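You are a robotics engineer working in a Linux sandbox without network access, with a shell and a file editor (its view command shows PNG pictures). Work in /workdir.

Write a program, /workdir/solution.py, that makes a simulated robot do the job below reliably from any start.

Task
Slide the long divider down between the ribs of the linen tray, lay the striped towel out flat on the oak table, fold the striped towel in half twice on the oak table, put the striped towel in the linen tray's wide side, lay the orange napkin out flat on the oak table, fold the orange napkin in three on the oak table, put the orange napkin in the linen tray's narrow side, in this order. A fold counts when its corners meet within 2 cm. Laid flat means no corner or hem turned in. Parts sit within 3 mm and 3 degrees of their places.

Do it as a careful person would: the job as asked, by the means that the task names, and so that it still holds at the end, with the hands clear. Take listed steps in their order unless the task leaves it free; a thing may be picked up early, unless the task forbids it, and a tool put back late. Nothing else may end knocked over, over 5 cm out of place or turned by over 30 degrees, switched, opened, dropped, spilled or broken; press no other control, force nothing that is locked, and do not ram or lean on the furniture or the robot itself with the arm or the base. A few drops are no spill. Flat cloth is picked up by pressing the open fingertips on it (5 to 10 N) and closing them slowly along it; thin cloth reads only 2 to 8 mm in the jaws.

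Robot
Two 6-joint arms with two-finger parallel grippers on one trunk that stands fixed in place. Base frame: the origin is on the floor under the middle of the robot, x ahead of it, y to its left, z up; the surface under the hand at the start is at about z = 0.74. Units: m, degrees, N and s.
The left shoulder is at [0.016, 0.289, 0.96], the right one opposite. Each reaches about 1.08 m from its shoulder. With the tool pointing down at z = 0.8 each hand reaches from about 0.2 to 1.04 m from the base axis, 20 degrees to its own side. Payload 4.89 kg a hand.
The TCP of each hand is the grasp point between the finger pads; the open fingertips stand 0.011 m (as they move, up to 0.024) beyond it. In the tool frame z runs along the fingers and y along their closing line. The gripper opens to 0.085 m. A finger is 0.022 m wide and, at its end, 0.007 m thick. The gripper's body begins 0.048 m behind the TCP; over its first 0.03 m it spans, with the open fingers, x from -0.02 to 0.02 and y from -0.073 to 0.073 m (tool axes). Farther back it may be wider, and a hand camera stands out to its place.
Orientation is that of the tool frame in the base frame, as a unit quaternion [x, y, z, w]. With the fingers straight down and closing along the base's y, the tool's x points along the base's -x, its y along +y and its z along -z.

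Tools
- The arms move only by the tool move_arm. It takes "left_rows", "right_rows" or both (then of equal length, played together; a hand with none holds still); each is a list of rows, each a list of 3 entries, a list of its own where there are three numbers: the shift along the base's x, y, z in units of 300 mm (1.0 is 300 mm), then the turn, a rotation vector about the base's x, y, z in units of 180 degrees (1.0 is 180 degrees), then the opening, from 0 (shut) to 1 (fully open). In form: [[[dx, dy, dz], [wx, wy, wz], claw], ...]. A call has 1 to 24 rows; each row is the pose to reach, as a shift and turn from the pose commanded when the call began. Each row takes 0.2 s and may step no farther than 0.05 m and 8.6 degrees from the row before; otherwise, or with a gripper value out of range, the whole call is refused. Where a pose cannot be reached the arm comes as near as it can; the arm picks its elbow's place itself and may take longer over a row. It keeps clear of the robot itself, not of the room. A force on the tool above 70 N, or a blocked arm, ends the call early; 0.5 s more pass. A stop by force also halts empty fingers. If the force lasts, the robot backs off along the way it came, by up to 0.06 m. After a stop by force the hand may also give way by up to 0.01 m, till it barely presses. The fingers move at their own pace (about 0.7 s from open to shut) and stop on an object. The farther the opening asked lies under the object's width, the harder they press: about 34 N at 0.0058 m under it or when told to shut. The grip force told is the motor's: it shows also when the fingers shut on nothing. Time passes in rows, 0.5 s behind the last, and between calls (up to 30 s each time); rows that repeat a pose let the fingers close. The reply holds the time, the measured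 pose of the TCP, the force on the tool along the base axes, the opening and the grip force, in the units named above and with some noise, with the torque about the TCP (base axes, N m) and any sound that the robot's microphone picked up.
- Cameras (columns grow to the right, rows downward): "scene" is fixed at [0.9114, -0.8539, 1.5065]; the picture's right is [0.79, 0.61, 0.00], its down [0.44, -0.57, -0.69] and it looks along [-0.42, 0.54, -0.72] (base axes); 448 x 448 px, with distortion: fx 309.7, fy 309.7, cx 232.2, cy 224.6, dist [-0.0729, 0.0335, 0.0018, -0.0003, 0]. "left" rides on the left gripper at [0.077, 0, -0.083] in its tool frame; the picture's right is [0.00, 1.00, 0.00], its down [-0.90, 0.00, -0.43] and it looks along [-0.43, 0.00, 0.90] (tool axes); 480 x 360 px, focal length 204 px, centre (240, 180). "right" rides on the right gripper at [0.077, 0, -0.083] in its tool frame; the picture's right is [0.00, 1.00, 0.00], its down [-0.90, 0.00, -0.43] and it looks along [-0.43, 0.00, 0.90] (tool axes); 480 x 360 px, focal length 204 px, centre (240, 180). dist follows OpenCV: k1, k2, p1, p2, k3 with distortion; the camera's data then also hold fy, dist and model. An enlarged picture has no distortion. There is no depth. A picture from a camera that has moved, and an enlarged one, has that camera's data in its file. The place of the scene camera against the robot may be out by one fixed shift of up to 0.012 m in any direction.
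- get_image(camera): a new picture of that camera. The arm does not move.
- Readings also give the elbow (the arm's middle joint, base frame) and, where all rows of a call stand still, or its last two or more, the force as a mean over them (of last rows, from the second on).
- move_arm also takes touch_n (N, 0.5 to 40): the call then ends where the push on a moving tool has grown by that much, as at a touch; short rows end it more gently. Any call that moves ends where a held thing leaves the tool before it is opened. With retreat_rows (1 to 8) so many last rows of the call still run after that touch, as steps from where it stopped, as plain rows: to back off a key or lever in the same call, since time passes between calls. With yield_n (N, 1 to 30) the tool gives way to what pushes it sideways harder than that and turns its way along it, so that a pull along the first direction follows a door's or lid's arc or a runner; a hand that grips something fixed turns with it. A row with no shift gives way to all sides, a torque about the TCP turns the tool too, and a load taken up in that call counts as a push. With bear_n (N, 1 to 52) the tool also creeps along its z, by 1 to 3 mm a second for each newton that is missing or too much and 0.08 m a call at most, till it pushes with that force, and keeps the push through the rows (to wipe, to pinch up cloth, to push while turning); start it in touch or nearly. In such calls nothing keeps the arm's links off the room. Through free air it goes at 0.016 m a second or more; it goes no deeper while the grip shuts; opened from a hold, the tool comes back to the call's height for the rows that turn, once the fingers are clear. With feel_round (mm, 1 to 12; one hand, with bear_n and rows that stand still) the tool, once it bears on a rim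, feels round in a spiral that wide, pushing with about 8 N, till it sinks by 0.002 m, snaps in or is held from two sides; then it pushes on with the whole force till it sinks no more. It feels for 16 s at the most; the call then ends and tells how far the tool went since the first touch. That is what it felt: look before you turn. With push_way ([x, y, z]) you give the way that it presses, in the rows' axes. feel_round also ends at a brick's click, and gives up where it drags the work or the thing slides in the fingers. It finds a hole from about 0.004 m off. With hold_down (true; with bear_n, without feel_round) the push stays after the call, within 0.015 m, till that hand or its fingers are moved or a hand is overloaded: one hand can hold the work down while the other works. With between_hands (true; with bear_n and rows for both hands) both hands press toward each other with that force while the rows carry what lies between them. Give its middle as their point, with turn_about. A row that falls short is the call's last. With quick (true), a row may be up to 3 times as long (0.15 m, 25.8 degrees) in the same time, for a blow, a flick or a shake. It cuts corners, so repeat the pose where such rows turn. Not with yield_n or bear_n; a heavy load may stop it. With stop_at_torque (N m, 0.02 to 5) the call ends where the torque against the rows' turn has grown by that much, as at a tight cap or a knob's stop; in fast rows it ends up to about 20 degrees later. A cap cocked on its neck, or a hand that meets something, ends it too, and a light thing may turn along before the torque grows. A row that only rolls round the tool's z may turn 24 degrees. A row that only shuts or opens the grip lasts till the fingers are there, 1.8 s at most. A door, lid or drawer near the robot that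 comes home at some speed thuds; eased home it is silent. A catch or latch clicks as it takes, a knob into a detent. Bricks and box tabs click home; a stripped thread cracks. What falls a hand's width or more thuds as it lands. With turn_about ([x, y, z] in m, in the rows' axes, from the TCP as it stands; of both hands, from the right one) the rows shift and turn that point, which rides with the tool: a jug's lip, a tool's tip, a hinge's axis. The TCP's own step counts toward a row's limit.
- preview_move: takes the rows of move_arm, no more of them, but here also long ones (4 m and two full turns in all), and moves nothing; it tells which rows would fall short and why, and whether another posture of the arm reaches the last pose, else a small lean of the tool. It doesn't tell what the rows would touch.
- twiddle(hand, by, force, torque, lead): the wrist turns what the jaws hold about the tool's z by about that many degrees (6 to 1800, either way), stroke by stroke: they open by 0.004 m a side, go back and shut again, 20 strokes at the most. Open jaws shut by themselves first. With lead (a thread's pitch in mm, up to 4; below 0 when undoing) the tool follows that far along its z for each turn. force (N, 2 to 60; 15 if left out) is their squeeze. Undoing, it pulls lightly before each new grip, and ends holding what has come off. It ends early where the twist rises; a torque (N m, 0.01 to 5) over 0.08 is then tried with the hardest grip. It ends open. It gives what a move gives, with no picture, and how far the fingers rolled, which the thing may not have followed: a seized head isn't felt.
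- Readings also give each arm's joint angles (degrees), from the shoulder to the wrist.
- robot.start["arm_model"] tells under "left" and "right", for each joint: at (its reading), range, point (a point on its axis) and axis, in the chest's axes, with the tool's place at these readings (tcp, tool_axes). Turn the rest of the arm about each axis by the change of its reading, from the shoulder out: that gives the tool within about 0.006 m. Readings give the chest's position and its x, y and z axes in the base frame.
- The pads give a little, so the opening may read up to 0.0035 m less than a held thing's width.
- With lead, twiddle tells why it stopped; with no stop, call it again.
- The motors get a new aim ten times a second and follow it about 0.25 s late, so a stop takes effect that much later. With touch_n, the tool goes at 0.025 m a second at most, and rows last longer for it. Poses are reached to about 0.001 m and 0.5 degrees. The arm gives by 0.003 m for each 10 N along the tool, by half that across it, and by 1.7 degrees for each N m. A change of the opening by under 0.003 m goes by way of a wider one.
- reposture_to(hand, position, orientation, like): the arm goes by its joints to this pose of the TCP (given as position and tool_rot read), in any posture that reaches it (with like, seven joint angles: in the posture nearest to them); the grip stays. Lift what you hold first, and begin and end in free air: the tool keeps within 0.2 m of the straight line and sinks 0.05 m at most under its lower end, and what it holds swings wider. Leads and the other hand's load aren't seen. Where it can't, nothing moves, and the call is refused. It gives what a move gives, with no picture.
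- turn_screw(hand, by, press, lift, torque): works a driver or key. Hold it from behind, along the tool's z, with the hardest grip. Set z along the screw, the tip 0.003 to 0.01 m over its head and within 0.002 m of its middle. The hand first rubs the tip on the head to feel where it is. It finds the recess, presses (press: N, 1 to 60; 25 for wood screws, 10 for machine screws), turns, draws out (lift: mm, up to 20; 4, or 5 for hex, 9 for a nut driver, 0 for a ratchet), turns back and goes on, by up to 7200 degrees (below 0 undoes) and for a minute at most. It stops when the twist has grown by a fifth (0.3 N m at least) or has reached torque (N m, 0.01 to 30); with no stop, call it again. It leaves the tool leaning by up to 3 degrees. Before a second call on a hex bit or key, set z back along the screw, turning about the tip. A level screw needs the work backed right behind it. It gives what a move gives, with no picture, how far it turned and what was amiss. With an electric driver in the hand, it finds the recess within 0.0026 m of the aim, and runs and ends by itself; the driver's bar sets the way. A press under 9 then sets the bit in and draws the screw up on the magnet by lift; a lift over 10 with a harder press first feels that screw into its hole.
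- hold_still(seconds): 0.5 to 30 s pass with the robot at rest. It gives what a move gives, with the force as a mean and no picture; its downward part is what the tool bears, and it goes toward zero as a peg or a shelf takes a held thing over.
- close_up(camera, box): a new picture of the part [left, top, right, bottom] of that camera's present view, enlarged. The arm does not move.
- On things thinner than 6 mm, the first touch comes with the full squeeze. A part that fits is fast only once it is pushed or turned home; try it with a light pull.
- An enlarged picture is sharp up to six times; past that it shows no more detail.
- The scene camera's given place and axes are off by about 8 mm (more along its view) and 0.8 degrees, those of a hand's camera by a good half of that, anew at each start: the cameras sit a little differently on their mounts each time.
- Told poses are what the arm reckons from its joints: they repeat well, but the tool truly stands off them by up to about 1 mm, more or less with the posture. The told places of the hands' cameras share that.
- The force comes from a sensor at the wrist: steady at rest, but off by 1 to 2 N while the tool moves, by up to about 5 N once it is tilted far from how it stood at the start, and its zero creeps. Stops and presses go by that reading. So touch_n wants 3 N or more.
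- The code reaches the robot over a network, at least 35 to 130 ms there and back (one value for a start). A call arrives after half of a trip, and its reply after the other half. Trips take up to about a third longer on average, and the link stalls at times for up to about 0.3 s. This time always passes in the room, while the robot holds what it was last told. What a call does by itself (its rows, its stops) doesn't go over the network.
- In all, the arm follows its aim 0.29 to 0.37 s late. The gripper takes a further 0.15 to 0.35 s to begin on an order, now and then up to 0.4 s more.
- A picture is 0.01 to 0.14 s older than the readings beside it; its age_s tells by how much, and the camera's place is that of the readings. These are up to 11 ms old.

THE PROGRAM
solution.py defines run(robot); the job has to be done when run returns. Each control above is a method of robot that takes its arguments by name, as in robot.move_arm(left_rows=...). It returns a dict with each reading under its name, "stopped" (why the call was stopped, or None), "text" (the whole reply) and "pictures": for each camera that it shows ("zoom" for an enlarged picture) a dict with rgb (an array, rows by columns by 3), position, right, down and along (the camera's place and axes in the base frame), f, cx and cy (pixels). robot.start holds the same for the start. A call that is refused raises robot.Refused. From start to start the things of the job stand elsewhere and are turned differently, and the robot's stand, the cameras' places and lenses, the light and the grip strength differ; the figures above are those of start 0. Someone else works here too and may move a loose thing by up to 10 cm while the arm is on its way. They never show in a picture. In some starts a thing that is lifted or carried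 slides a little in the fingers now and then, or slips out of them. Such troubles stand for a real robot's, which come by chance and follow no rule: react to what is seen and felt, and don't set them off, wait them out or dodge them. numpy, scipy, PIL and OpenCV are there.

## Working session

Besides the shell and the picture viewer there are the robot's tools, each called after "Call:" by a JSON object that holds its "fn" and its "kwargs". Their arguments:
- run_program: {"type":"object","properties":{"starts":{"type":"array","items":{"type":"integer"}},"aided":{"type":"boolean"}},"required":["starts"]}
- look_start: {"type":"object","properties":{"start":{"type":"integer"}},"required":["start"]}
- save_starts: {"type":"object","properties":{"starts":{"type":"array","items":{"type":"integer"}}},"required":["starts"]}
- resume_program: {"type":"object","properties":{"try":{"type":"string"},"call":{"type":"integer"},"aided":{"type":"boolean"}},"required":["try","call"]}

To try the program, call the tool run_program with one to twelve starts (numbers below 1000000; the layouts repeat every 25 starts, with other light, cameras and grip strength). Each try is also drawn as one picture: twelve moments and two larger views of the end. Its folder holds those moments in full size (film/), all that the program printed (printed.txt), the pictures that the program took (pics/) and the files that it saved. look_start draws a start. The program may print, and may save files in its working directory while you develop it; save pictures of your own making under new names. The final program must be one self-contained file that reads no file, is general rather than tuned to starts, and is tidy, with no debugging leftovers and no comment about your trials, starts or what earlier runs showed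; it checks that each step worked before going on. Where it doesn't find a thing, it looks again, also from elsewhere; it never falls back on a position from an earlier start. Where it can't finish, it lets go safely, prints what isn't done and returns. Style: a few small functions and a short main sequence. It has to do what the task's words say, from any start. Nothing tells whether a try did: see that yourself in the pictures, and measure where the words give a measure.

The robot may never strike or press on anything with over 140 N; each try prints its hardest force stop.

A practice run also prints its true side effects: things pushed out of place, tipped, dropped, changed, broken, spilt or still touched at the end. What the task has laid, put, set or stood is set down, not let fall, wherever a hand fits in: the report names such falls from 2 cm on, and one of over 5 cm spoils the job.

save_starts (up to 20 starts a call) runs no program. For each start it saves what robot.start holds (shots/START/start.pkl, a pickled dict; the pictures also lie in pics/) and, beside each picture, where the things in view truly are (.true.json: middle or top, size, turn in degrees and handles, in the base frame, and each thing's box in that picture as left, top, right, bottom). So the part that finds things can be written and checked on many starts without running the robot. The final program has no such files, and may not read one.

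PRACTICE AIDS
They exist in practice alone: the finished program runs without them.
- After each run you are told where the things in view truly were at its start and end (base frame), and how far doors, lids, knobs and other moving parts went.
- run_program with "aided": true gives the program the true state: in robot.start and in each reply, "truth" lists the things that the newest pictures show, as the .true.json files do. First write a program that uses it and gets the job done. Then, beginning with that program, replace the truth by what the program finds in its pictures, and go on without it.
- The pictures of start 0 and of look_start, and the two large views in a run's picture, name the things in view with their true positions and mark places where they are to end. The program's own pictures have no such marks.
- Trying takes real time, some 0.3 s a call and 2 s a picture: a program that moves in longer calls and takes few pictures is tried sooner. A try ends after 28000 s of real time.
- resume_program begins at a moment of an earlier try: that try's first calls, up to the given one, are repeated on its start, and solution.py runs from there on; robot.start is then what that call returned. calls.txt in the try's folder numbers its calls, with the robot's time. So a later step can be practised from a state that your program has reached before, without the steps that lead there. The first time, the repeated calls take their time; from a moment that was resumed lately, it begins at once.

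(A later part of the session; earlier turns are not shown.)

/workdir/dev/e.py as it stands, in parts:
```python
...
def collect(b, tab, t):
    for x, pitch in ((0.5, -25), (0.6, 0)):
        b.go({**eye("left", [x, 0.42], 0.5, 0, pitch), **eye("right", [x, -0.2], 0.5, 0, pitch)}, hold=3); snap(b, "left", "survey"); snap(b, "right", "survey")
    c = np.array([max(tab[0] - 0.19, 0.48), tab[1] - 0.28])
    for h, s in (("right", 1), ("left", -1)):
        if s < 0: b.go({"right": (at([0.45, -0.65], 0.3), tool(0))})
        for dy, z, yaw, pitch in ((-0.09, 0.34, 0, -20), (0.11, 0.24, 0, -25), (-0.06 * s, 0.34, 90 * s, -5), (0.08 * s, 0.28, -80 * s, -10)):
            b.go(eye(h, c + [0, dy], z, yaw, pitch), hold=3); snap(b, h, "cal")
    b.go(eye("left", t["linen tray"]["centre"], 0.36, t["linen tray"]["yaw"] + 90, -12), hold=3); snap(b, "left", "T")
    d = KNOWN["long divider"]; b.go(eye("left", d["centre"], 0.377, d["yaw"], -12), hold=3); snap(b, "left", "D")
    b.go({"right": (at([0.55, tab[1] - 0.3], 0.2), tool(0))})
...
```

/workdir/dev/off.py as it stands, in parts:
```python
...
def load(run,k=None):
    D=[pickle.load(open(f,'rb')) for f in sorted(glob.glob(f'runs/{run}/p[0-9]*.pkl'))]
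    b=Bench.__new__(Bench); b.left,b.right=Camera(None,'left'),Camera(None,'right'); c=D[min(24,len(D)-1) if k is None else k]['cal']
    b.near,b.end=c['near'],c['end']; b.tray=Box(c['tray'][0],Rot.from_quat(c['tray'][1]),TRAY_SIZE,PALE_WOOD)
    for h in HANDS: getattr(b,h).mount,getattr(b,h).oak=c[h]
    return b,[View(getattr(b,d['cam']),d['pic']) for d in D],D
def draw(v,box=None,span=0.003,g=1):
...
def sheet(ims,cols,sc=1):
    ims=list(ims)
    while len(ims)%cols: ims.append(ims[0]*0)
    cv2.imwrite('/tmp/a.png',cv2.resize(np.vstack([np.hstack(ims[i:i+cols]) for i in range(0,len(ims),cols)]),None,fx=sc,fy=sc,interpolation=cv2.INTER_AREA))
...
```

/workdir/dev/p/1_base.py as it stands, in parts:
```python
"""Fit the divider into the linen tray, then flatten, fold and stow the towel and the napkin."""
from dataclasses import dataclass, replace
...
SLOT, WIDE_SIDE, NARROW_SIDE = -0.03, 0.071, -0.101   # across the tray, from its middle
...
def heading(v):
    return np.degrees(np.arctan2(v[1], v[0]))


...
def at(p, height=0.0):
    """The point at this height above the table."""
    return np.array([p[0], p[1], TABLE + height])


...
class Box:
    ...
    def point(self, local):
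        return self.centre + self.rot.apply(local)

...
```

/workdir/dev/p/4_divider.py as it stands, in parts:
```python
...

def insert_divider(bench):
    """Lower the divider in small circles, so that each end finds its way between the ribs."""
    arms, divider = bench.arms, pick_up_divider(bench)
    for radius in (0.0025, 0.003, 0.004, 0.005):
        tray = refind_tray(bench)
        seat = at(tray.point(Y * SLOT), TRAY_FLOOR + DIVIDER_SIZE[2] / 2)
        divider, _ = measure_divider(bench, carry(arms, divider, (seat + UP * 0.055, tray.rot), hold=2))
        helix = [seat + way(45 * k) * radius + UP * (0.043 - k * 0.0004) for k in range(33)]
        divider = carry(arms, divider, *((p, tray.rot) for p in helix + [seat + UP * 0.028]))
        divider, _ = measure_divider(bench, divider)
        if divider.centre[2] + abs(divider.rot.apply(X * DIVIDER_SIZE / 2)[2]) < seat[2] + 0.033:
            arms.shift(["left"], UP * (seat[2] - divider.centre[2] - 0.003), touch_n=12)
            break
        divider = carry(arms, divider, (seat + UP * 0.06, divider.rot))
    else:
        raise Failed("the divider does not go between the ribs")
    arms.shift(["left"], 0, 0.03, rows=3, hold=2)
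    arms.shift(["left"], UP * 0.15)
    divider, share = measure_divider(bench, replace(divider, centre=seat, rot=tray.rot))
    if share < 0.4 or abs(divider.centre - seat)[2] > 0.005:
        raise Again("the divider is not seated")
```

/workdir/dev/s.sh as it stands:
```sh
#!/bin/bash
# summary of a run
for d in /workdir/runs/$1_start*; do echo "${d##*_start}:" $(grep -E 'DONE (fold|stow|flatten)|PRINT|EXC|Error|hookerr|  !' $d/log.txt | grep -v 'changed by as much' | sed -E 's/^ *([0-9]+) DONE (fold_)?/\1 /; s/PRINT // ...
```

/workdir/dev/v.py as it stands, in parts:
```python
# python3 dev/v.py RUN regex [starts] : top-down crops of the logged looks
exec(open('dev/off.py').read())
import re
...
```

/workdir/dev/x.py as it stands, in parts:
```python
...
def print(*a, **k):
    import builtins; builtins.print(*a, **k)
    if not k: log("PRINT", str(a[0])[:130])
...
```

```bash
cd /workdir; dev/s.sh 051
```

```text
0: 63 drop at 0.20| 63 Trying again: test drop.| 106 Trying again: the divider is not gripped.| 148 Trying again: the divider is not gripped.| 211 Trying again: the divider is not gripped.| 271 Trying again: the divider is not gripped.| 304 Trying again: the divider is not gripped.| 331 Trying again: the divider is not gripped.| 359 Trying again: the divider is not gripped.| 386 Trying again: the divider is not gripped.| 416 Trying again: the divider is not gripped.| 422 Stopped: ten attempts went wrong. Not done: sliding the divider in, making room for the towel, fetching the towel, laying the towe|
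13: 65 drop at 0.66| 65 Trying again: test drop.| 175 ! left hand out of reach, : row 1 (row 1: the arm would meet the other arm; short by 0.03 m and 0.0 degrees)| 213 ! left hand out of reach, : row 1 (row 1: the arm would meet the other arm; short by 0.031 m and 0.0 degrees)| 214 ! left hand out of reach, : row 1 (row 1: the arm would meet the other arm; short by 0.034 m and 0.0 degrees)|242 fl 1.0| 259 Stopped: the striped towel did not turn flat. Not done: turning the towel, folding the towel once, folding the towel again, turnin|
15: 67 drop at 0.62| 67 Trying again: test drop.|290 fl 0.99|344 F1 E[[-7,-8],[-1,-10]]|403 F2 E[[13,7],[-15,23],[10,-1]]max35| 421 ! left hand out of reach, : row 7 (row 7: the arm would meet the other arm; short by 0.008 m and 1.0 degrees)| 423 ! left hand out of reach, : row 1 (row 1: the arm would meet the other arm; short by 0.042 m and 3.0 degrees)| 436 ! left hand out of reach, : row 1 (row 1: the arm would meet the other arm; short by 0.039 m and 0.0 degrees)| 444 ! left hand out of reach, : row 8 (row 8: the arm would meet the other arm; short by 0.011 m and 1.0 degrees)| 445 ! left hand out of reach, : row 1 (row 1: the arm would meet the other arm; short by 0.034 m and 3.0 degrees)|535 stow E[[4,-14],[5,-10],[10,0]]max15 x[-78,142]y[-72,86]top42|620 fl 1.0|655 F3 H[84,88]lat[1,7]out[84,94,272,273]| 658 ! left hand out of reach, : row 8 (row 8: the arm would meet the other arm; short by 0.044 m and 5.0 degrees)| 659 ! left hand out of reach, : row 1 (row 1: the arm would meet the other arm; short by 0.04 m and 4.0 degrees)| 688 ! left hand out of reach, : row 9 (row 9: the arm would meet the other arm; short by 0.039 m and 4.0 degrees)| 689 ! left hand out of reach, : row 1 (row 1: the arm would meet the other arm; short by 0.039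 m and 3.0 degrees)| 719 ! left hand out of reach, : row 9 (row 9: the arm would meet the other arm; short by 0.036 m and 4.0 degrees)| 720 ! left hand out of reach, : row 1 (row 1: the arm would meet the other arm; short by 0.039 m and 3.0 degrees)| 750 ! left hand out of reach, : row 9 (row 9: the arm would meet the other arm; short by 0.039 m and 4.0 degrees)| 752 ! left hand out of reach, : row 1 (row 1: the arm would meet the other arm; short by 0.04 m and 3.0 degrees)| 781 ! left hand out of reach, : row 9 (row 9: the arm would meet the other arm; short by 0.037 m and 4.0 degrees)| 782 ! left hand out of reach, : row 1 (row 1: the arm would meet the other arm; short by 0.039 m and 3.0 degrees)| 808 Stopped: the orange napkin does not come to the table's edge. Not done: putting the napkin in the narrow side.|
19: 64 drop at 0.80| 64 Trying again: test drop.|322 fl 0.99| 340 Stopped: the striped towel did not turn flat. Not done: turning the towel, folding the towel once, folding the towel again, turnin|
2: 66 drop at 0.83| 66 Trying again: test drop.| 92 Trying again: the divider is not gripped.| 119 Trying again: the divider is not gripped.| 146 Trying again: the divider is not gripped.| 174 Trying again: the divider is not gripped.| 236 Trying again: the divider is not gripped.| 274 ! left hand out of reach, : row 10 (row 10: joint 3 at its end (1 is at the shoulder); short by 0.006 m and 4.0 degrees)|436 fl 1.0|484 F1 E[[-2,-7],[2,-8]]|538 F2 E[[1,-1],[-22,14],[7,2]]max31| 556 ! left hand out of reach, : row 7 (row 7: the arm would meet the other arm; short by 0.011 m and 1.0 degrees)| 557 ! left hand out of reach, : row 1 (row 1: the arm would meet the other arm; short by 0.043 m and 3.0 degrees)| 570 ! left hand out of reach, : row 1 (row 1: the arm would meet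 the other arm; short by 0.037 m and 0.0 degrees)| 578 ! left hand out of reach, : row 8 (row 8: the arm would meet the other arm; short by 0.018 m and 2.0 degrees)| 579 ! left hand out of reach, : row 1 (row 1: the arm would meet the other arm; short by 0.043 m and 4.0 degrees)|672 stow E[[-7,9],[-9,11],[15,15]]max25 x[-90,145]y[-77,70]top31|767 fl 1.0| 781 ! stopped in row 6 (left hand): the held thing left the tool CP|796 F3 H[74,78]lat[4,9]out[83,88,270,274]| 798 ! left hand out of reach, : row 7 (row 7: the arm would meet the other arm; short by 0.004 m and 0.0 degrees)| 800 ! left hand out of reach, : row 1 (row 1: the arm would meet the other arm; short by 0.039 m and 4.0 degrees)| 829 ! left hand out of reach, : row 9 (row 9: the arm would meet the other arm; short by 0.009 m and 1.0 degrees)| 830 ! left hand out of reach, : row 1 (row 1: the arm would meet the other arm; short by 0.028 m and 2.0 degrees)| 860 ! left hand out of reach, : row 9 (row 9: the arm would meet the other arm; short by 0.016 m and 2.0 degrees)| 861 ! left hand out of reach, : row 1 (row 1: the arm would meet the other arm; short by 0.029 m and 2.0 degrees)| 891 ! left hand out of reach, : row 10 (row 10: the arm would meet the other arm; short by 0.043 m and 5.0 degrees)| 893 ! left hand out of reach, : row 1 (row 1: the arm would meet the other arm; short by 0.039 m and 2.0 degrees)| 921 ! left hand out of reach, : row 9 (row 9: the arm would meet the other arm; short by 0.008 m and 1.0 degrees)| 923 ! left hand out of reach, : row 1 (row 1: the arm would meet the other arm; short by 0.027 m and 2.0 degrees)| 948 Stopped: the orange napkin does not come to the table's edge. Not done: putting the napkin in the narrow side.|
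22: 65 drop at 0.89| 65 Trying again: test drop.| 108 Trying again: the divider is not gripped.| 227 Stopped: the divider does not go between the ribs. Not done: sliding the divider in, making room for the towel, fetching the towel|
4: 63 drop at 0.40| 63 Trying again: test drop.| 134 Trying again: the divider is not seated.| 210 Trying again: the divider is not gripped.| 272 Trying again: the divider is not found.| 392 Stopped: the divider does not go between the ribs. Not done: sliding the divider in, making room for the towel, fetching the towel|
9: 65 drop at 0.46| 65 Trying again: test drop.|287 fl 1.0|338 F1 E[[-2,-7],[3,-10]]|399 F2 E[[13,0],[6,-1],[9,3]]max13| 420 ! left hand out of reach, : row 7 (row 7: the arm would meet the other arm; short by 0.015 m and 1.0 degrees)| 422 ! left hand out of reach, : row 1 (row 1: the arm would meet the other arm; short by 0.044 m and 3.0 degrees)| 435 ! left hand out of reach, : row 1 (row 1: the arm would meet the other arm; short by 0.021 m and 0.0 degrees)| 443 ! left hand out of reach, : row 8 (row 8: the arm would meet the other arm; short by 0.005 m and 1.0 degrees)| 444 ! left hand out of reach, : row 1 (row 1: the arm would meet the other arm; short by 0.044 m and 4.0 degrees)|532 stow E[[6,-16],[4,-13],[8,1]]max17 x[-85,135]y[-72,90]top28|622 fl 1.0|652 F3 H[85,85]lat[0,9]out[85,91,273,274]| 655 ! left hand out of reach, : row 8 (row 8: the arm would meet the other arm; short by 0.029 m and 3.0 degrees)| 656 ! left hand out of reach, : row 1 (row 1: the arm would meet the other arm; short by 0.036 m and 3.0 degrees)| 700 ! left hand out of reach, : row 9 (row 9: the arm would meet the other arm; short by 0.028 m and 3.0 degrees)| 701 ! left hand out of reach, : row 1 (row 1: the arm would meet the other arm; short by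 0.037 m and 3.0 degrees)| 747 ! left hand out of reach, : row 9 (row 9: the arm would meet the other arm; short by 0.022 m and 2.0 degrees)| 748 ! left hand out of reach, : row 1 (row 1: the arm would meet the other arm; short by 0.034 m and 2.0 degrees)| 768 Stopped: the orange napkin does not come to the table's edge. Not done: putting the napkin in the narrow side.|
```

```bash
cd /workdir && cat > dev/dv.py <<'EOF'
exec(open('dev/off.py').read())
ims=[]
for s in sys.argv[2].split(','):
    b,V,D=load(f'{sys.argv[1]}_start{s}',30); print('==',s); last=None; n=0
    for k,d in enumerate(D):
        if d['who'][-1]!='look' or 'insert_divider' not in d['who']: continue
        t=[x for x in d['truth'] if x['name']=='long divider']; tr=[x for x in d['truth'] if x['name']=='linen tray']
        if not t: continue
        t=t[0]; p=(b.tray.rot.inv().apply(t['centre']-at(b.tray.point(Y*SLOT),0.03))*1000).round().astype(int)
        if last is not None and abs(p-last).max()<4: continue
        last=p; n+=1
        if 1<n<int(sys.argv[3]): print(int(d['t']),k,d['who'][-2][:7],p,round(t['yaw']-heading(b.tray.rot.apply(X))),t.get('tilt'),'T',((tr[0]['centre']-b.tray.centre)[:2]*1000).round() if tr else '',end=' | ')
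        if n==2: a=draw(V[k],g=.7)[:240,80:400].copy(); cv2.putText(a,s,(5,20),0,.7,(255,255,255),2); ims.append(a)
    print()
sheet(ims,4,1.2)
EOF
python3 dev/dv.py 051 0,4,13,22,9,19,2,15 12
```

```text
== 0
71 34 find_di [ 24 234  -8] 1 40 T [ 0. -1.] | 280 94 find_di [ 24 220 -18] 1 72 T [  0. -12.] | 312 100 find_di [ 25 203 -26] 0 90 T [ -1. -28.] | 
== 4
71 34 find_di [ 29 181  11] 15 65 T [-0.  2.] | 114 40 watch [-121  445   58] -14 1 T [-0.  2.] | 120 45 measure [-2 -1 53] 0 1 T [-0.  2.] | 128 48 measure [ 1 -1 31] 0 1 T [1. 2.] | 134 51 measure [ 1 -1 18] 0 6 T [1. 2.] | 335 120 watch [ 1  0 59] 0 1 T [1. 2.] | 342 131 measure [61 -1 53] 0 1 T [1. 2.] | 351 134 measure [80 -1 34] 0 4 T [1. 2.] | 353 137 watch [76  0 65] 0 4 T [1. 2.] | 355 142 measure [76  0 57] 0 0 T [1. 2.] | 
== 13
74 34 find_di [ -1 103   0] 2 0 T [ 0. -1.] | 95 40 watch [ -1 105  60] 2 0 T [ 0. -1.] | 104 49 measure [  6 -86  55] 2 0 T [ 0. -1.] | 112 52 measure [  5 -87  26] 2 2 T [ 4. -2.] | 119 55 measure [  6 -87   0] 2 0 T [ 4. -2.] | 
== 22
74 34 find_di [ 6 30 20] -3 7 T [-2. -1.] | 169 64 watch [ 6 32 58] -3 0 T [-2. -1.] | 176 75 measure [78  0 52] 0 0 T [-2. -1.] | 185 78 measure [89  0 34] 0 4 T [-2. -1.] | 188 81 watch [83  1 65] 0 5 T [-2. -1.] | 190 86 measure [83  0 53] 0 0 T [-2. -1.] | 198 89 measure [73  0 25] 0 9 T [-1. -1.] | 202 92 watch [46  0 65] 0 9 T [-1. -1.] | 204 97 measure [46  0 53] 0 0 T [-1. -1.] | 212 100 measure [41  0 32] 0 3 T [-1. -1.] | 
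== 9
74 34 find_di [  8 153  20] 2 7 T [ 1. -1.] | 125 52 watch [  8 156  60] 2 0 T [ 1. -1.] | 134 61 measure [ 35 -30  55] 2 0 T [ 1. -1.] | 142 64 measure [  6 -32  26] 2 2 T [ 6. -2.] | 145 67 watch [  8 -32  58] 2 2 T [ 6. -2.] | 153 78 measure [ 7  0 53] 1 0 T [ 6. -2.] | 161 81 measure [ 7 -1 28] 0 1 T [ 7. -1.] | 168 84 measure [ 7 -1  0] 0 0 T [ 7. -1.] | 
== 19
72 34 find_di [  0  94 -20] 6 91 T [ 0. -2.] | 115 40 watch [-146  440   59] -10 0 T [ 0. -2.] | 126 51 measure [-2 -1 49] 0 4 T [  1. -59.] | 134 54 measure [-2 -1 20] 0 7 T [  1. -59.] | 137 57 watch [ 0 -2 57] 0 7 T [  1. -59.] | 144 67 measure [  3 -58  53] -5 0 T [  1. -59.] | 152 70 measure [  3 -58  27] -5 1 T [  2. -59.] | 158 73 measure [  4 -59   0] -5 0 T [  2. -59.] | 
== 2
74 34 find_di [ 7 52 20] -1 7 T [-0. -1.] | 244 76 find_di [ 8 71 -1] 1 90 T [-0.  1.] | 286 82 watch [-115  462   53] -16 1 T [-0.  1.] | 296 93 measure [ 1  2 48] 0 0 T [-0.  1.] | 305 96 measure [-1  1 26] 0 1 T [-1.  1.] | 311 99 measure [0 1 0] 0 0 T [-1.  1.] | 
== 15
76 34 find_di [  1 123   0] 5 0 T [ 1. -0.] | 98 40 watch [  2 122  60] 5 0 T [ 1. -0.] | 107 49 measure [ 13 -70  55] 5 0 T [ 1. -0.] | 115 52 measure [ 14 -70  30] 5 4 T [ 1. -0.] | 119 55 watch [ 11 -70  60] 5 4 T [ 1. -0.] | 126 66 measure [ 0  0 56] 0 1 T [ 1. -0.] | 135 69 measure [ 3 -1 30] 0 2 T [ 2. -0.] | 138 72 watch [ 2  0 60] 0 2 T [ 2. -0.] | 146 83 measure [ 3 -1 55] 0 1 T [ 2. -0.] | 155 86 measure [ 2 -2 28] 1 0 T [ 2. -2.] | 
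```

View /tmp/a.png

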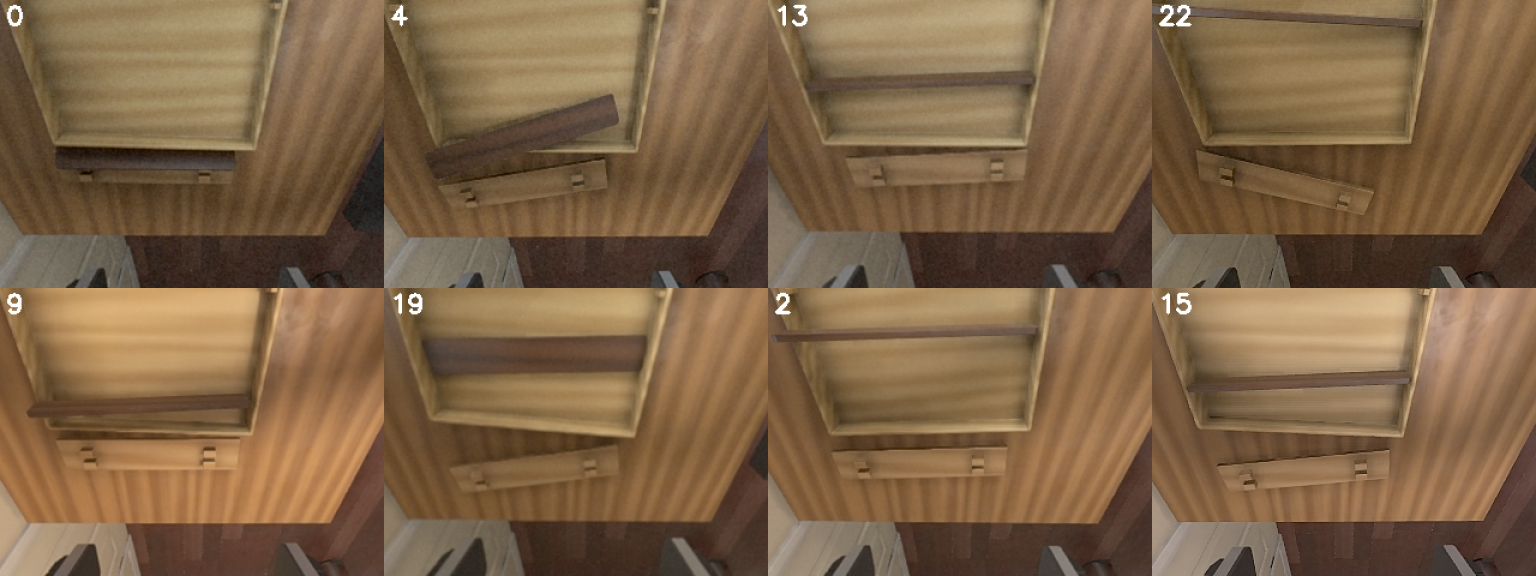

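```bash
cd /workdir; ls; ls dev dev/p; wc -l dev/p/*; cat dev/p/1_base.py dev/p/2_see.py
```

```text
dev
pics
runs
shots
solution.py
start0
dev:
at.sh
b.sh
base.py
c1.py
cloth1.py
cloth2.py
cloth3.py
crop.py
dbg.py
dv.py
e.py
e1.py
e10.py
e11.py
e12.py
e13.py
e2.py
e20.py
e25.py
e26.py
e28.py
e3.py
e33.py
e38.py
e39.py
e4.py
e42.py
e43.py
e5.py
e6.py
e7.py
e8.py
e9.py
ed.py
hook.py
lay.py
m1.py
mont.py
off.py
p
s.sh
sum.py
t5.py
v.py
x.py

dev/p:
1_base.py
2_see.py
3_scene.py
4_divider.py
5_cloth.py
6_hands.py
7_steps.py
  193 dev/p/1_base.py
  144 dev/p/2_see.py
   96 dev/p/3_scene.py
  127 dev/p/4_divider.py
  109 dev/p/5_cloth.py
  125 dev/p/6_hands.py
  203 dev/p/7_steps.py
  997 total
"""Fit the divider into the linen tray, then flatten, fold and stow the towel and the napkin."""
from dataclasses import dataclass, replace
from itertools import product

import cv2
import numpy as np
from scipy.ndimage import gaussian_filter1d
from scipy.spatial.transform import Rotation as Rot

X, Y, UP = np.eye(3)
HANDS = ("left", "right")
SHOULDER = {"left": np.array([0.06, 0.42, 0.96]), "right": np.array([0.06, -0.42, 0.96])}
TABLE = 0.74                            # height of the table top
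TIP = 0.024                             # from the TCP to the shut fingertips
WRIST = 0.266                           # from the wrist to the shut fingertips
CAMERA = np.array([0.077, 0, -0.107])   # from the shut fingertips to the camera, in tool axes
OPEN = 0.085
PRESS, GIVE = 8.0, 0.0003               # the push on cloth, and how far the arm gives for each newton

TABLE_SIZE, MOULDING = np.array([0.78, 1.2]), 0.01   # the flat top, and the edge round it
TRAY_SIZE = np.array([0.36, 0.35, 0.045])
DIVIDER_SIZE = np.array([0.344, 0.008, 0.05])
TRAY_FLOOR = 0.005
BEVEL = 0.002                           # radius of the wooden edges
SLOT, WIDE_SIDE, NARROW_SIDE = -0.03, 0.071, -0.101   # across the tray, from its middle

# Weights on the logarithm of red, green and blue. HUE does not change with the light's colour.
HUE, GREY, BRIGHT = np.array([[-1, 1.5, -0.5], [-1, 0, 1], [0.5, 0.5, 0]])
PALE_WOOD = HUE + 0.04 * BRIGHT
DARK_WOOD = -HUE + 0.1 * GREY - 0.15 * BRIGHT
ORANGE = -HUE - 0.2 * GREY + 0.03 * BRIGHT


class Failed(Exception):
    """A step cannot be finished."""


    """A thing was moved, missed or lost: the step has to begin again with a new look."""


# ---------------------------------------------------------------- geometry

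def length(v):
    return np.linalg.norm(v, axis=-1)


def unit(v):
    return v / length(v)[..., None]


def level(v):
    return unit(v * (X + Y))


def heading(v):
    return np.degrees(np.arctan2(v[1], v[0]))


def turn(axis, angle):
    return Rot.from_rotvec(axis * np.radians(angle))


def way(angle):
    return turn(UP, angle).apply(X)


def at(p, height=0.0):
    """The point at this height above the table."""
    return np.array([p[0], p[1], TABLE + height])


def middle(*points):
    return at(np.mean(points, 0))


def tool(yaw=0.0, pitch=0.0):
    """Fingers down, closing across the direction yaw; pitch leans the wrist back from it."""
    return turn(UP, yaw) * turn(Y, 180 - pitch)


def twist(rot):
    """The turn away from the wrist's middle position; going along it never winds the wrist up."""
    return (rot * tool().inv()).as_rotvec()


def grid(low, high, step, height=0.0):
    x, y = np.mgrid[low[0]:high[0]:step, low[1]:high[1]:step]
    return np.dstack([x, y, np.full(x.shape, TABLE + height)])


@dataclass
class Box:
    """A rigid thing; its shade is higher inside its outline than outside."""
    centre: np.ndarray
    rot: Rot
    size: np.ndarray
    shade: np.ndarray

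    def point(self, local):
        return self.centre + self.rot.apply(local)

    def moved(self, change):
        return replace(self, centre=self.point(change[:3]), rot=self.rot * Rot.from_rotvec(change[3:]))

    def outline(self, eye):
        """The middle and direction, in the box's axes, of each edge that bounds it as seen from eye."""
        eye, half = self.rot.inv().apply(eye - self.centre), self.size / 2
        for (along, u, v), a, b in product(((X, Y, UP), (Y, UP, X), (UP, X, Y)), (-1, 1), (-1, 1)):
            if (a * eye @ u > half @ u) != (b * eye @ v > half @ v):
                yield (a * u + b * v) * (half - BEVEL), along


# ---------------------------------------------------------------- moving

class Arms:
    """Moves the hands through goals of the form {hand: (fingertip place, orientation, opening)}."""

    def __init__(self, robot):
        self.robot, self.last, self.aim = robot, robot.start, {}
        for hand in HANDS:
            self.aim[hand] = (*self.pose(hand), OPEN)

    def pose(self, hand):
        rot = Rot.from_quat(self.last[hand + "_tool_rot"])
        return self.last[hand + "_position"] + rot.apply(UP * TIP), rot

    def width(self, hand):
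        return self.last[hand + "_gripper_width"]

    def push(self, hand):
        return self.last[hand + "_contact_force"][2]

    def path(self, goals, step, rows):
        """Cut the way into rows; what a goal leaves out stays as it is."""
        now, path = {h: self.aim[h] for h in goals[0]}, []
        for goal in goals:
            goal = {h: [old if new is None else new for new, old in zip((*goal[h], None, None), now[h])]
                    for h in now}
            spin = {h: twist(goal[h][1]) - twist(now[h][1]) for h in now}
            count = max(max(length(goal[h][0] - now[h][0]) / step, length(spin[h]) / 0.14, rows) for h in now)
            for t in np.linspace(0, 1, int(np.ceil(count)) + 1)[1:]:
                path.append({h: (p + t * (goal[h][0] - p), Rot.from_rotvec(twist(rot) + t * spin[h]) * tool(),
                                 gap + t * (goal[h][2] - gap)) for h, (p, rot, gap) in now.items()})
            now = path[-1]
        return path

    def row(self, hand, pose):
        (p0, rot0, _), (p, rot, gap) = self.aim[hand], pose
        shift = p - p0 - (rot.apply(UP) - rot0.apply(UP)) * TIP
        spin = (rot * rot0.inv()).as_rotvec()
        return [(shift / 0.3).tolist(), (spin / np.pi).tolist(), float(np.clip(gap / OPEN, 0, 1))]

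    def go(self, *goals, step=0.045, rows=1, hold=0, **options):
        """Pass through the goals; returns why the move fell short, or None."""
        path = self.path(goals, step, rows)
        path += path[-1:] * hold
        while path:
            part, hands = path[:24], list(path[0])
            self.last = self.robot.move_arm(
                **{h + "_rows": [self.row(h, poses[h]) for poses in part] for h in hands}, **options)
            short = "out of reach" in self.last["text"] and any(
                length(self.pose(h)[0] - part[-1][h][0]) > 0.003 for h in hands)
            stop = self.last["stopped"] or ("out of reach" if short else None)
            if not stop:
                self.aim.update(part[-1])
                path = path[24:]
                continue
            self.aim.update({h: (*self.pose(h), self.aim[h][2]) for h in hands})
            if "left the tool" not in self.last["text"] or any(part[-1][h][2] < 1e-6 for h in hands):
                return stop
            # Open fingers that come off a cloth are reported as a loss; go on from the row reached.
            off = [sum(length(poses[h][0] - self.aim[h][0]) for h in hands) for poses in part]
            reached = np.argmin(off - 1e-4 * np.arange(len(off)))
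            path = self.path(path[min(reached + 1, len(path) - 1):], 0.045, 1)
        return None

    def shift(self, hands, by, gap=None, **options):
        return self.go({h: (self.aim[h][0] + by, None, gap) for h in hands}, **options)


def reach(hand, p, rot, nearest=0.335):
    """The goal for this pose, leaned as little as the arm needs to get there."""
    axis = np.cross(UP, level(p - rot.apply(UP * WRIST) - SHOULDER[hand]))
    for angle in sorted(range(-40, 41, 2), key=abs):
        leaned = turn(axis, angle) * rot
        wrist = p - leaned.apply(UP * WRIST) - SHOULDER[hand]
        radius = length(wrist[:2])
        if radius > nearest and np.hypot(np.sqrt(radius ** 2 - 0.134 ** 2) - 0.1, wrist[2]) < 0.79:
            return {hand: (p, leaned)}
    return {hand: (p, rot)}


# ---------------------------------------------------------------- seeing

class Camera:
    def __init__(self, arms, hand):
        self.arms, self.hand = arms, hand
        self.mount = np.zeros(6)    # how far it is shifted and turned from its told place
        self.offset = np.zeros(3)   # how far its arm's reckoning is from the left arm's
        self.oak = np.zeros(3)      # the log colour that it gives the table

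    def aim(self, target, offset, yaw):
        """The goal that puts the camera at this offset from the target, seen clear of the fingers."""
        rot = tool(yaw, np.degrees(np.arctan2(-way(yaw) @ offset, offset[2])) - 8)
        p, rot = reach(self.hand, target + offset - rot.apply(CAMERA), rot)[self.hand]
        return {self.hand: (p, rot, OPEN)}

    def look(self, target=None, offset=None, yaw=90):
        if target is not None:
            self.arms.go(self.aim(target, offset, yaw), hold=3)
        return View(self, self.arms.robot.get_image(camera=self.hand)["pictures"][self.hand])

    def close_ups(self, view, points):
        """Enlarged pictures round those of the points that the present view shows."""
        half, views = np.array([48, 36]), []
        for pixel in view.pixels(points)[np.isfinite(view.colours(points)[:, 0])]:
            centre = np.clip(pixel.astype(int), half, view.rgb.shape[1::-1] - half)
            reply = self.arms.robot.close_up(camera=self.hand, box=np.r_[centre - half, centre + half].tolist())
            views.append(View(self, reply["pictures"]["zoom"]))
        return views


class View:
    def __init__(self, camera, picture):
        self.camera, self.rgb = camera, picture["rgb"].astype(np.float32)
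        self.place = np.array(picture["position"])
        self.axes = np.array([picture[name] for name in ("right", "down", "along")])
        self.focal, self.centre = picture["f"], np.array([picture["cx"], picture["cy"]]) - 0.5

    def frame(self):
        """The camera's corrected place and axes."""
        mount, place = self.camera.mount, self.place + self.camera.offset
        return place + mount[:3] @ self.axes, Rot.from_rotvec(mount[3:]).as_matrix() @ self.axes

    def pixels(self, points):
        eye, axes = self.frame()
        seen = (points - eye) @ axes.T
        return self.centre + self.focal * seen[..., :2] / np.maximum(seen[..., 2:], 0.01)

    def colours(self, points):
        """Log colour, relative to oak, at each point; NaN outside the picture and behind the fingers."""
        pixels = self.pixels(points).reshape(len(points), -1, 2).astype(np.float32)
        rgb = cv2.remap(self.rgb, pixels, None, cv2.INTER_LINEAR, borderValue=(np.nan,) * 3)
        u, v = np.moveaxis((pixels - self.centre) / self.focal, -1, 0)
        rgb[v > np.where(abs(u) < 0.25, 0.6, 0.14)] = np.nan
        return np.log(rgb + 8).reshape(points.shape) - self.camera.oak


def average(values, axis=0):
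    """The mean of the values that are known."""
    count = np.isfinite(values).sum(axis)
    return np.nansum(values, axis) / np.where(count, count, np.nan)


def mosaic(views, points):
    return average([view.colours(points) for view in views])


def best_rectangle(points, maps, size, yaws):
    """The place and yaw where a rectangle stands out most from its border in every one of the maps."""
    step = points[1, 0, 0] - points[0, 0, 0]
    cells = np.dstack(np.mgrid[-60:61, -60:61]) * step
    found = []
    for yaw in yaws:
        beyond = (abs(cells @ turn(UP, yaw).as_matrix()[:2, :2]) - np.divide(size, 2)).max(-1)
        inside, border = beyond < 0, abs(beyond - 0.02) < 0.015
        kernel = inside / inside.sum() - border / border.sum()
        match = np.min([cv2.filter2D(np.nan_to_num(m), -1, kernel) for m in maps], 0)
        found.append((match.max(), points.reshape(-1, 3)[match.argmax()], yaw))
    return max(found, key=lambda candidate: candidate[0])[1:]


def edge_marks(view, box, span):
    """Steps of shade within span of the box's outline: (spot, edge direction, ray), and the spots tried."""
    (eye, axes), marks, tried = view.frame(), [], 0
    step = length(box.centre - eye) / view.focal / 3
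    blur = max(3.5, span / step / 8)
    margin = int(2 * blur)
    across = BEVEL + np.arange(-int(span / step) - margin - 2, int(span / step) + margin + 3) * step
    for centre, along in box.outline(eye):
        half = box.size @ along / 2 - 0.011
        spots = centre + np.outer(np.linspace(-half, half, int(half / 0.007) + 1), along)
        points, edge = box.point(spots), box.rot.apply(along)
        out = unit(np.cross(edge, points[0] - eye))
        out *= np.sign(out @ (points[0] - box.centre))
        patch = across[:, None, None] * out + np.linspace(-0.007, 0.007, 21)[:, None] * edge
        shades = view.colours(points[:, None, None] + patch).mean(2) @ box.shade
        for spot, point, shade in zip(spots, points, shades):
            if np.isfinite(shade).all():
                tried += 1
                fall = -gaussian_filter1d(shade, blur, order=1, mode="nearest")[margin:-margin] * blur * 2.5
                if fall.max() > 0.05 and 0 < fall.argmax() < len(fall) - 1:
                    marks.append((spot, along, axes @ (point + across[margin + fall.argmax()] * out - eye)))
    return np.reshape(marks, (-1, 3, 3)), tried


def misses(view, box, marks):
    """How far each mark's ray passes outside its edge."""
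    (eye, axes), rot = view.frame(), box.rot.as_matrix()
    spots, normals = marks[:, 0] @ rot.T, unit(np.cross(marks[:, 1] @ rot.T, marks[:, 2] @ axes))
    return ((eye - box.centre - spots) * normals).sum(1) * np.sign((spots * normals).sum(1)) - BEVEL


def solve(errors, values, doubt):
    """Least squares that ignores outliers more and more; doubt is how large each value may well be."""
    for scale in np.geomspace(8, 1, 8 if len(values) else 0):
        now = errors(values)
        slopes = np.array([errors(values + nudge) - now for nudge in 1e-6 * np.eye(len(values))]) / 1e-6
        weighted = slopes / (1 + (now / scale) ** 2) ** 2
        values = values - np.linalg.solve(weighted @ slopes.T + np.diag(doubt ** -2),
                                          weighted @ now + values / doubt ** 2)
    return values


def fit(box, views, free, spans, cameras=()):
    """Fit the free shifts and turns of a box, and the mounts of the cameras given, to its outline.

    Returns the box and the share of the outline that bears it out."""
    free = np.eye(6)[list(free)]
    for span in spans if views else ():
        marks, tried = zip(*(edge_marks(view, box, span) for view in views))
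        noise = [span / 12 + 0.4 * length(box.centre - view.place) / view.focal for view in views]

        def errors(values):
            for camera, mount in zip(cameras, values[len(free):].reshape(-1, 6)):
                camera.mount = mount
            moved = box.moved(values[:len(free)] @ free)
            return np.concatenate([misses(v, moved, m) / n for v, m, n in zip(views, marks, noise)])

        start = np.concatenate([np.zeros(len(free)), *(camera.mount for camera in cameras)])
        values = solve(errors, start, np.where(np.arange(len(start)) < len(free), 0.2, 0.01))
        share = np.sum(abs(errors(values)) < 2) / max(sum(tried), 12)
        box = box.moved(values[:len(free)] @ free)
    return box, share if views else 0.0
```

```bash
cd /workdir; cat dev/p/3_scene.py dev/p/4_divider.py
```

```text
# ---------------------------------------------------------------- table and tray

ON_TABLE, IN_ITS_PLANE, ANY_WAY = (0, 1, 5), (0, 2, 4), range(6)   # the ways a box may move in a fit
BESIDE_TRAY = (-0.03, -0.31, 0.33)


class Bench:
    """The robot's arms and cameras, and what they have found of the table and the tray."""

    def __init__(self, robot):
        self.arms = Arms(robot)
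        self.left, self.right = (Camera(self.arms, hand) for hand in HANDS)
        self.near = self.end = self.tray = None   # x of the table's near edge, y of its left end

    def table(self, step, height=0.0, margin=0.0):
        """A grid over the table, this far in from its edges."""
        low = np.array([self.near, self.end - TABLE_SIZE[1]])
        return grid(low + margin, low + TABLE_SIZE - margin, step, height)

    def place(self, back, aside=0.0):
        """A point on the free part of the table, right of the tray, this far from the near edge."""
        return at([self.near + back, self.tray.centre[1] - 0.375 + aside])

    def aside(self, hand):
        """The goal that takes a hand out of the other's way."""
        y, yaw = (0.42, -45) if hand == "left" else (-0.35, 45)
        return {hand: (at([0.5, self.place(0, y)[1]], 0.23), tool(yaw))}

    def watch(self):
        """Take a view of the whole tray from its side with the right camera."""
        return self.right.look(self.tray.centre, BESIDE_TRAY, 90)


def find_table(bench, views):
    """Find the near and left edges, where the warm wood gives way to the floor."""
    points = grid([0.1, 0.1], [0.75, 1.0], 0.002)
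    rgb = np.exp(mosaic(views, points) + bench.left.oak)
    warmth, edges = cv2.GaussianBlur(np.maximum(rgb[..., 0] - rgb[..., 2], 0), (3, 3), 2), []
    for axis, inward in ((0, 1), (1, -1)):
        inner, outer = (np.roll(warmth, sign * inward * 3, axis) for sign in (-1, 1))
        rise = np.nansum(inner - outer, 1 - axis)
        best = 10 + np.argmax(np.nansum((inner - outer) / (outer + 15), 1 - axis)[10:-10])
        around = slice(best - 7, best + 8)
        weights = np.maximum(rise[around] - rise[best] / 4, 1e-6)
        edges.append(np.average(points.take(0, 1 - axis)[around, axis], weights=weights))
    bench.near, bench.end = edges[0] + MOULDING, edges[1] - MOULDING


def learn_oak(bench, views):
    colours = mosaic(views, bench.table(0.01)[2:15]).reshape(-1, 3)
    views[0].camera.oak += np.nan_to_num(average(colours))


def spot_tray(bench, views):
    points = bench.table(0.005, TRAY_SIZE[2])
    colours = mosaic(views, points)
    pale = np.clip(colours @ HUE, 0, 0.15) * (colours @ GREY < 0.45)
    centre, yaw = best_rectangle(points, [pale], TRAY_SIZE[:2], range(-39, 40, 3))
    tray = Box(at(centre, TRAY_SIZE[2] / 2), turn(UP, yaw), TRAY_SIZE, PALE_WOOD)
    return fit(tray, views, ON_TABLE, (0.025, 0.012))[0]


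def rim_views(view, tray):
    corners = np.array(list(product((-0.43, 0.43), (-0.46, 0.46), [0.1]))) * TRAY_SIZE
    return view.camera.close_ups(view, tray.point(corners))


def calibrate(camera, tray, free, poses):
    """Find the error of a camera's mount from the way the tray's rim looks in several poses."""
    whole, close = [], []
    for offset, yaw in poses:
        whole.append(camera.look(tray.centre, offset, yaw))
        close += rim_views(whole[-1], tray)
    tray, _ = fit(tray, whole, free, (0.018, 0.005), [camera])
    tray, share = fit(tray, close, free, (0.003, 0.0012), [camera])
    if share < 0.6:
        camera.mount = np.zeros(6)
        raise Again("the tray is not seen clearly")
    return tray, whole


def survey(bench):
    """Find the table and the tray, and calibrate both cameras."""
    bench.arms.go({"right": (at([0.5, -0.45], 0.35), tool())})
    wide = [bench.left.look(at([0.55, y]), [0, 0, 0.52], -90) for y in (0.15, 0.42, 0.7)]
    find_table(bench, wide)
    learn_oak(bench, wide)
    poses = ([-0.15, 0.05, 0.46], -90), ([0, 0.05, 0.44], -90), ([-0.07, -0.05, 0.44], 90)
    bench.tray, _ = calibrate(bench.left, spot_tray(bench, wide), ON_TABLE, poses)
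    find_table(bench, wide)
    bench.arms.shift(["left"], Y * 0.25)
    seen, views = calibrate(bench.right, bench.tray, ON_TABLE, (([-0.12, -0.1, 0.44], -90), (BESIDE_TRAY, 90)))
    bench.right.offset += bench.tray.centre - seen.centre
    learn_oak(bench, views)


def refind_tray(bench):
    """See whether the tray is where it was, and measure it anew if not."""
    view = bench.watch()
    if fit(bench.tray, rim_views(view, bench.tray), (), (0.002,))[1] < 0.6:
        view = bench.right.look(bench.tray.centre, [-0.1, -0.25, 0.48], 90)
        tray = spot_tray(bench, [view])
        bench.tray, _ = fit(tray, rim_views(view, tray), ON_TABLE, (0.008, 0.003, 0.0012))
        bench.watch()
    return bench.tray


# ---------------------------------------------------------------- divider

def end_views(view, divider):
    return view.camera.close_ups(view, divider.point(np.outer([-0.12, 0.12], X)))


def find_divider(bench):
    """Look at the tray and the stand from both sides; the divider may stand, lean or lie anywhere there."""
    points = bench.table(0.005, 0.03, 0.02)
    for back, over in ((0.06, 0.18), (0.14, 0.38), (0.1, 0.0), (0.14, 0.25)):
        dark, close, fits = [], [], []
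        for aside, yaw in ((-0.2, 90), (0.27, -90)):
            view = bench.left.look(at(bench.tray.centre + Y * over), [-back, aside, 0.45], yaw)
            dark.append(np.clip(view.colours(points) @ DARK_WOOD, 0, 0.4))
            centre, angle = best_rectangle(points, dark, (DIVIDER_SIZE[0], 0.025), range(-90, 90, 3))
            guess = Box(centre, turn(UP, angle), DIVIDER_SIZE, DARK_WOOD)
            close += end_views(view, guess)
        for roll in (0, -1, 1):
            divider, share = fit(guess.moved(np.r_[0, 0, 0, roll, 0, 0]), close, ANY_WAY, (0.025, 0.015, 0.008, 0.004))
            lowest = divider.centre[2] - abs(divider.rot.as_matrix()[2]) @ DIVIDER_SIZE / 2
            if share > 0.5 and length(divider.centre - centre) < 0.07 and lowest > TABLE - 0.007:
                fits.append((share + 0.25 * (divider.rot.apply(UP)[2] > 0.99), divider))
        if fits:
            divider = max(fits, key=lambda result: result[0])[1]
            return divider.moved(np.r_[0, 0, 0, np.pi * (divider.rot.apply(UP) @ (Y + UP) < 0), 0, 0])
    raise Again("the divider is not found")


def in_hand(arms, spot, hold):
    """Where the divider is when the fingertips are at spot and the tool is turned as hold, in its axes."""
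    p, rot = arms.pose("left")
    return Box(p - (rot * hold.inv()).apply(spot), rot * hold.inv(), DIVIDER_SIZE, DARK_WOOD)


def take(arms, divider, spot, hold, width):
    """Grip the divider at spot, or up to 11 mm short of it if the fingertips meet something."""
    p, rot = divider.point(spot), divider.rot * hold
    back = rot.apply(-UP)
    arms.go({"left": (p + back * 0.07 + UP * 0.08, rot, width + 0.022)}, {"left": (p + back * 0.055,)})
    if arms.go({"left": (p,)}, touch_n=5):
        arms.shift(["left"], back * 0.0005)
    short = length(arms.pose("left")[0] - p)
    if short < 0.011:
        arms.shift(["left"], 0, 0.0, rows=3, hold=3)
    if abs(arms.width("left") - width) > 0.005:
        arms.shift(["left"], 0, width + 0.022, hold=2)
        arms.shift(["left"], back * 0.08)
        raise Again("the divider is not gripped")
    return in_hand(arms, spot - hold.apply(UP * short), hold)


def carry(arms, divider, *places, **options):
    """Bring the held divider through these places (centre, orientation); returns where it then is."""
    p, rot = arms.pose("left")
    spot, hold = divider.rot.inv().apply(p - divider.centre), divider.rot.inv() * rot
    arms.go(*({"left": (centre + turned.apply(spot), turned * hold)} for centre, turned in places),
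            step=0.025, **options)
    if arms.width("left") < 0.003:
        raise Again("the divider slipped out of the fingers")
    return in_hand(arms, spot, hold)


def lay_on_edge(bench, divider):
    """Put a divider that lies flat over the table's left edge, so that a finger gets under it."""
    arms, ledge = bench.arms, [bench.near + 0.29, bench.end - 0.016]
    lying = turn(UP, -15) * turn(X, -90)
    divider = take(arms, divider, Y * 0.012, turn(X, 90) * tool(), DIVIDER_SIZE[2])
    divider = carry(arms, divider, (at(divider.centre, 0.075), divider.rot),
                    (at(ledge - Y[:2] * 0.02, 0.065), lying), (at(ledge, 0.025), lying))
    divider = carry(arms, divider, (at(ledge, 0.003), lying), touch_n=4)
    arms.shift(["left"], 0, 0.07, rows=3, hold=2)
    arms.shift(["left"], UP * 0.12)
    return replace(divider, centre=at(divider.centre, DIVIDER_SIZE[1] / 2))


def pick_up_divider(bench):
    arms, divider, spot = bench.arms, find_divider(bench), -UP * 0.009
    if divider.rot.apply(UP)[2] < 0.7:
        spot = np.array([-0.06, 0, 0.004])
        if divider.point(spot)[1] < bench.end:
            divider = lay_on_edge(bench, divider)
    divider = take(arms, divider, spot, tool(), DIVIDER_SIZE[1])
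    upright = turn(UP, heading(divider.rot.apply(X)))
    return carry(arms, divider, (at(divider.centre, 0.085), divider.rot), (at(divider.centre, 0.09), upright))


def measure_divider(bench, divider):
    """Where the divider truly is in the plane of the slot; it can shift and tilt in the fingers."""
    view = bench.right.look()
    divider, _ = fit(divider, [view], IN_ITS_PLANE, (0.025, 0.015, 0.008))
    return fit(divider, end_views(view, divider), IN_ITS_PLANE, (0.008, 0.004))


def insert_divider(bench):
    """Lower the divider in small circles, so that each end finds its way between the ribs."""
    arms, divider = bench.arms, pick_up_divider(bench)
    for radius in (0.0025, 0.003, 0.004, 0.005):
        tray = refind_tray(bench)
        seat = at(tray.point(Y * SLOT), TRAY_FLOOR + DIVIDER_SIZE[2] / 2)
        divider, _ = measure_divider(bench, carry(arms, divider, (seat + UP * 0.055, tray.rot), hold=2))
        helix = [seat + way(45 * k) * radius + UP * (0.043 - k * 0.0004) for k in range(33)]
        divider = carry(arms, divider, *((p, tray.rot) for p in helix + [seat + UP * 0.028]))
        divider, _ = measure_divider(bench, divider)
        if divider.centre[2] + abs(divider.rot.apply(X * DIVIDER_SIZE / 2)[2]) < seat[2] + 0.033:
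            arms.shift(["left"], UP * (seat[2] - divider.centre[2] - 0.003), touch_n=12)
            break
        divider = carry(arms, divider, (seat + UP * 0.06, divider.rot))
    else:
        raise Failed("the divider does not go between the ribs")
    arms.shift(["left"], 0, 0.03, rows=3, hold=2)
    arms.shift(["left"], UP * 0.15)
    divider, share = measure_divider(bench, replace(divider, centre=seat, rot=tray.rot))
    if share < 0.4 or abs(divider.centre - seat)[2] > 0.005:
        raise Again("the divider is not seated")
```

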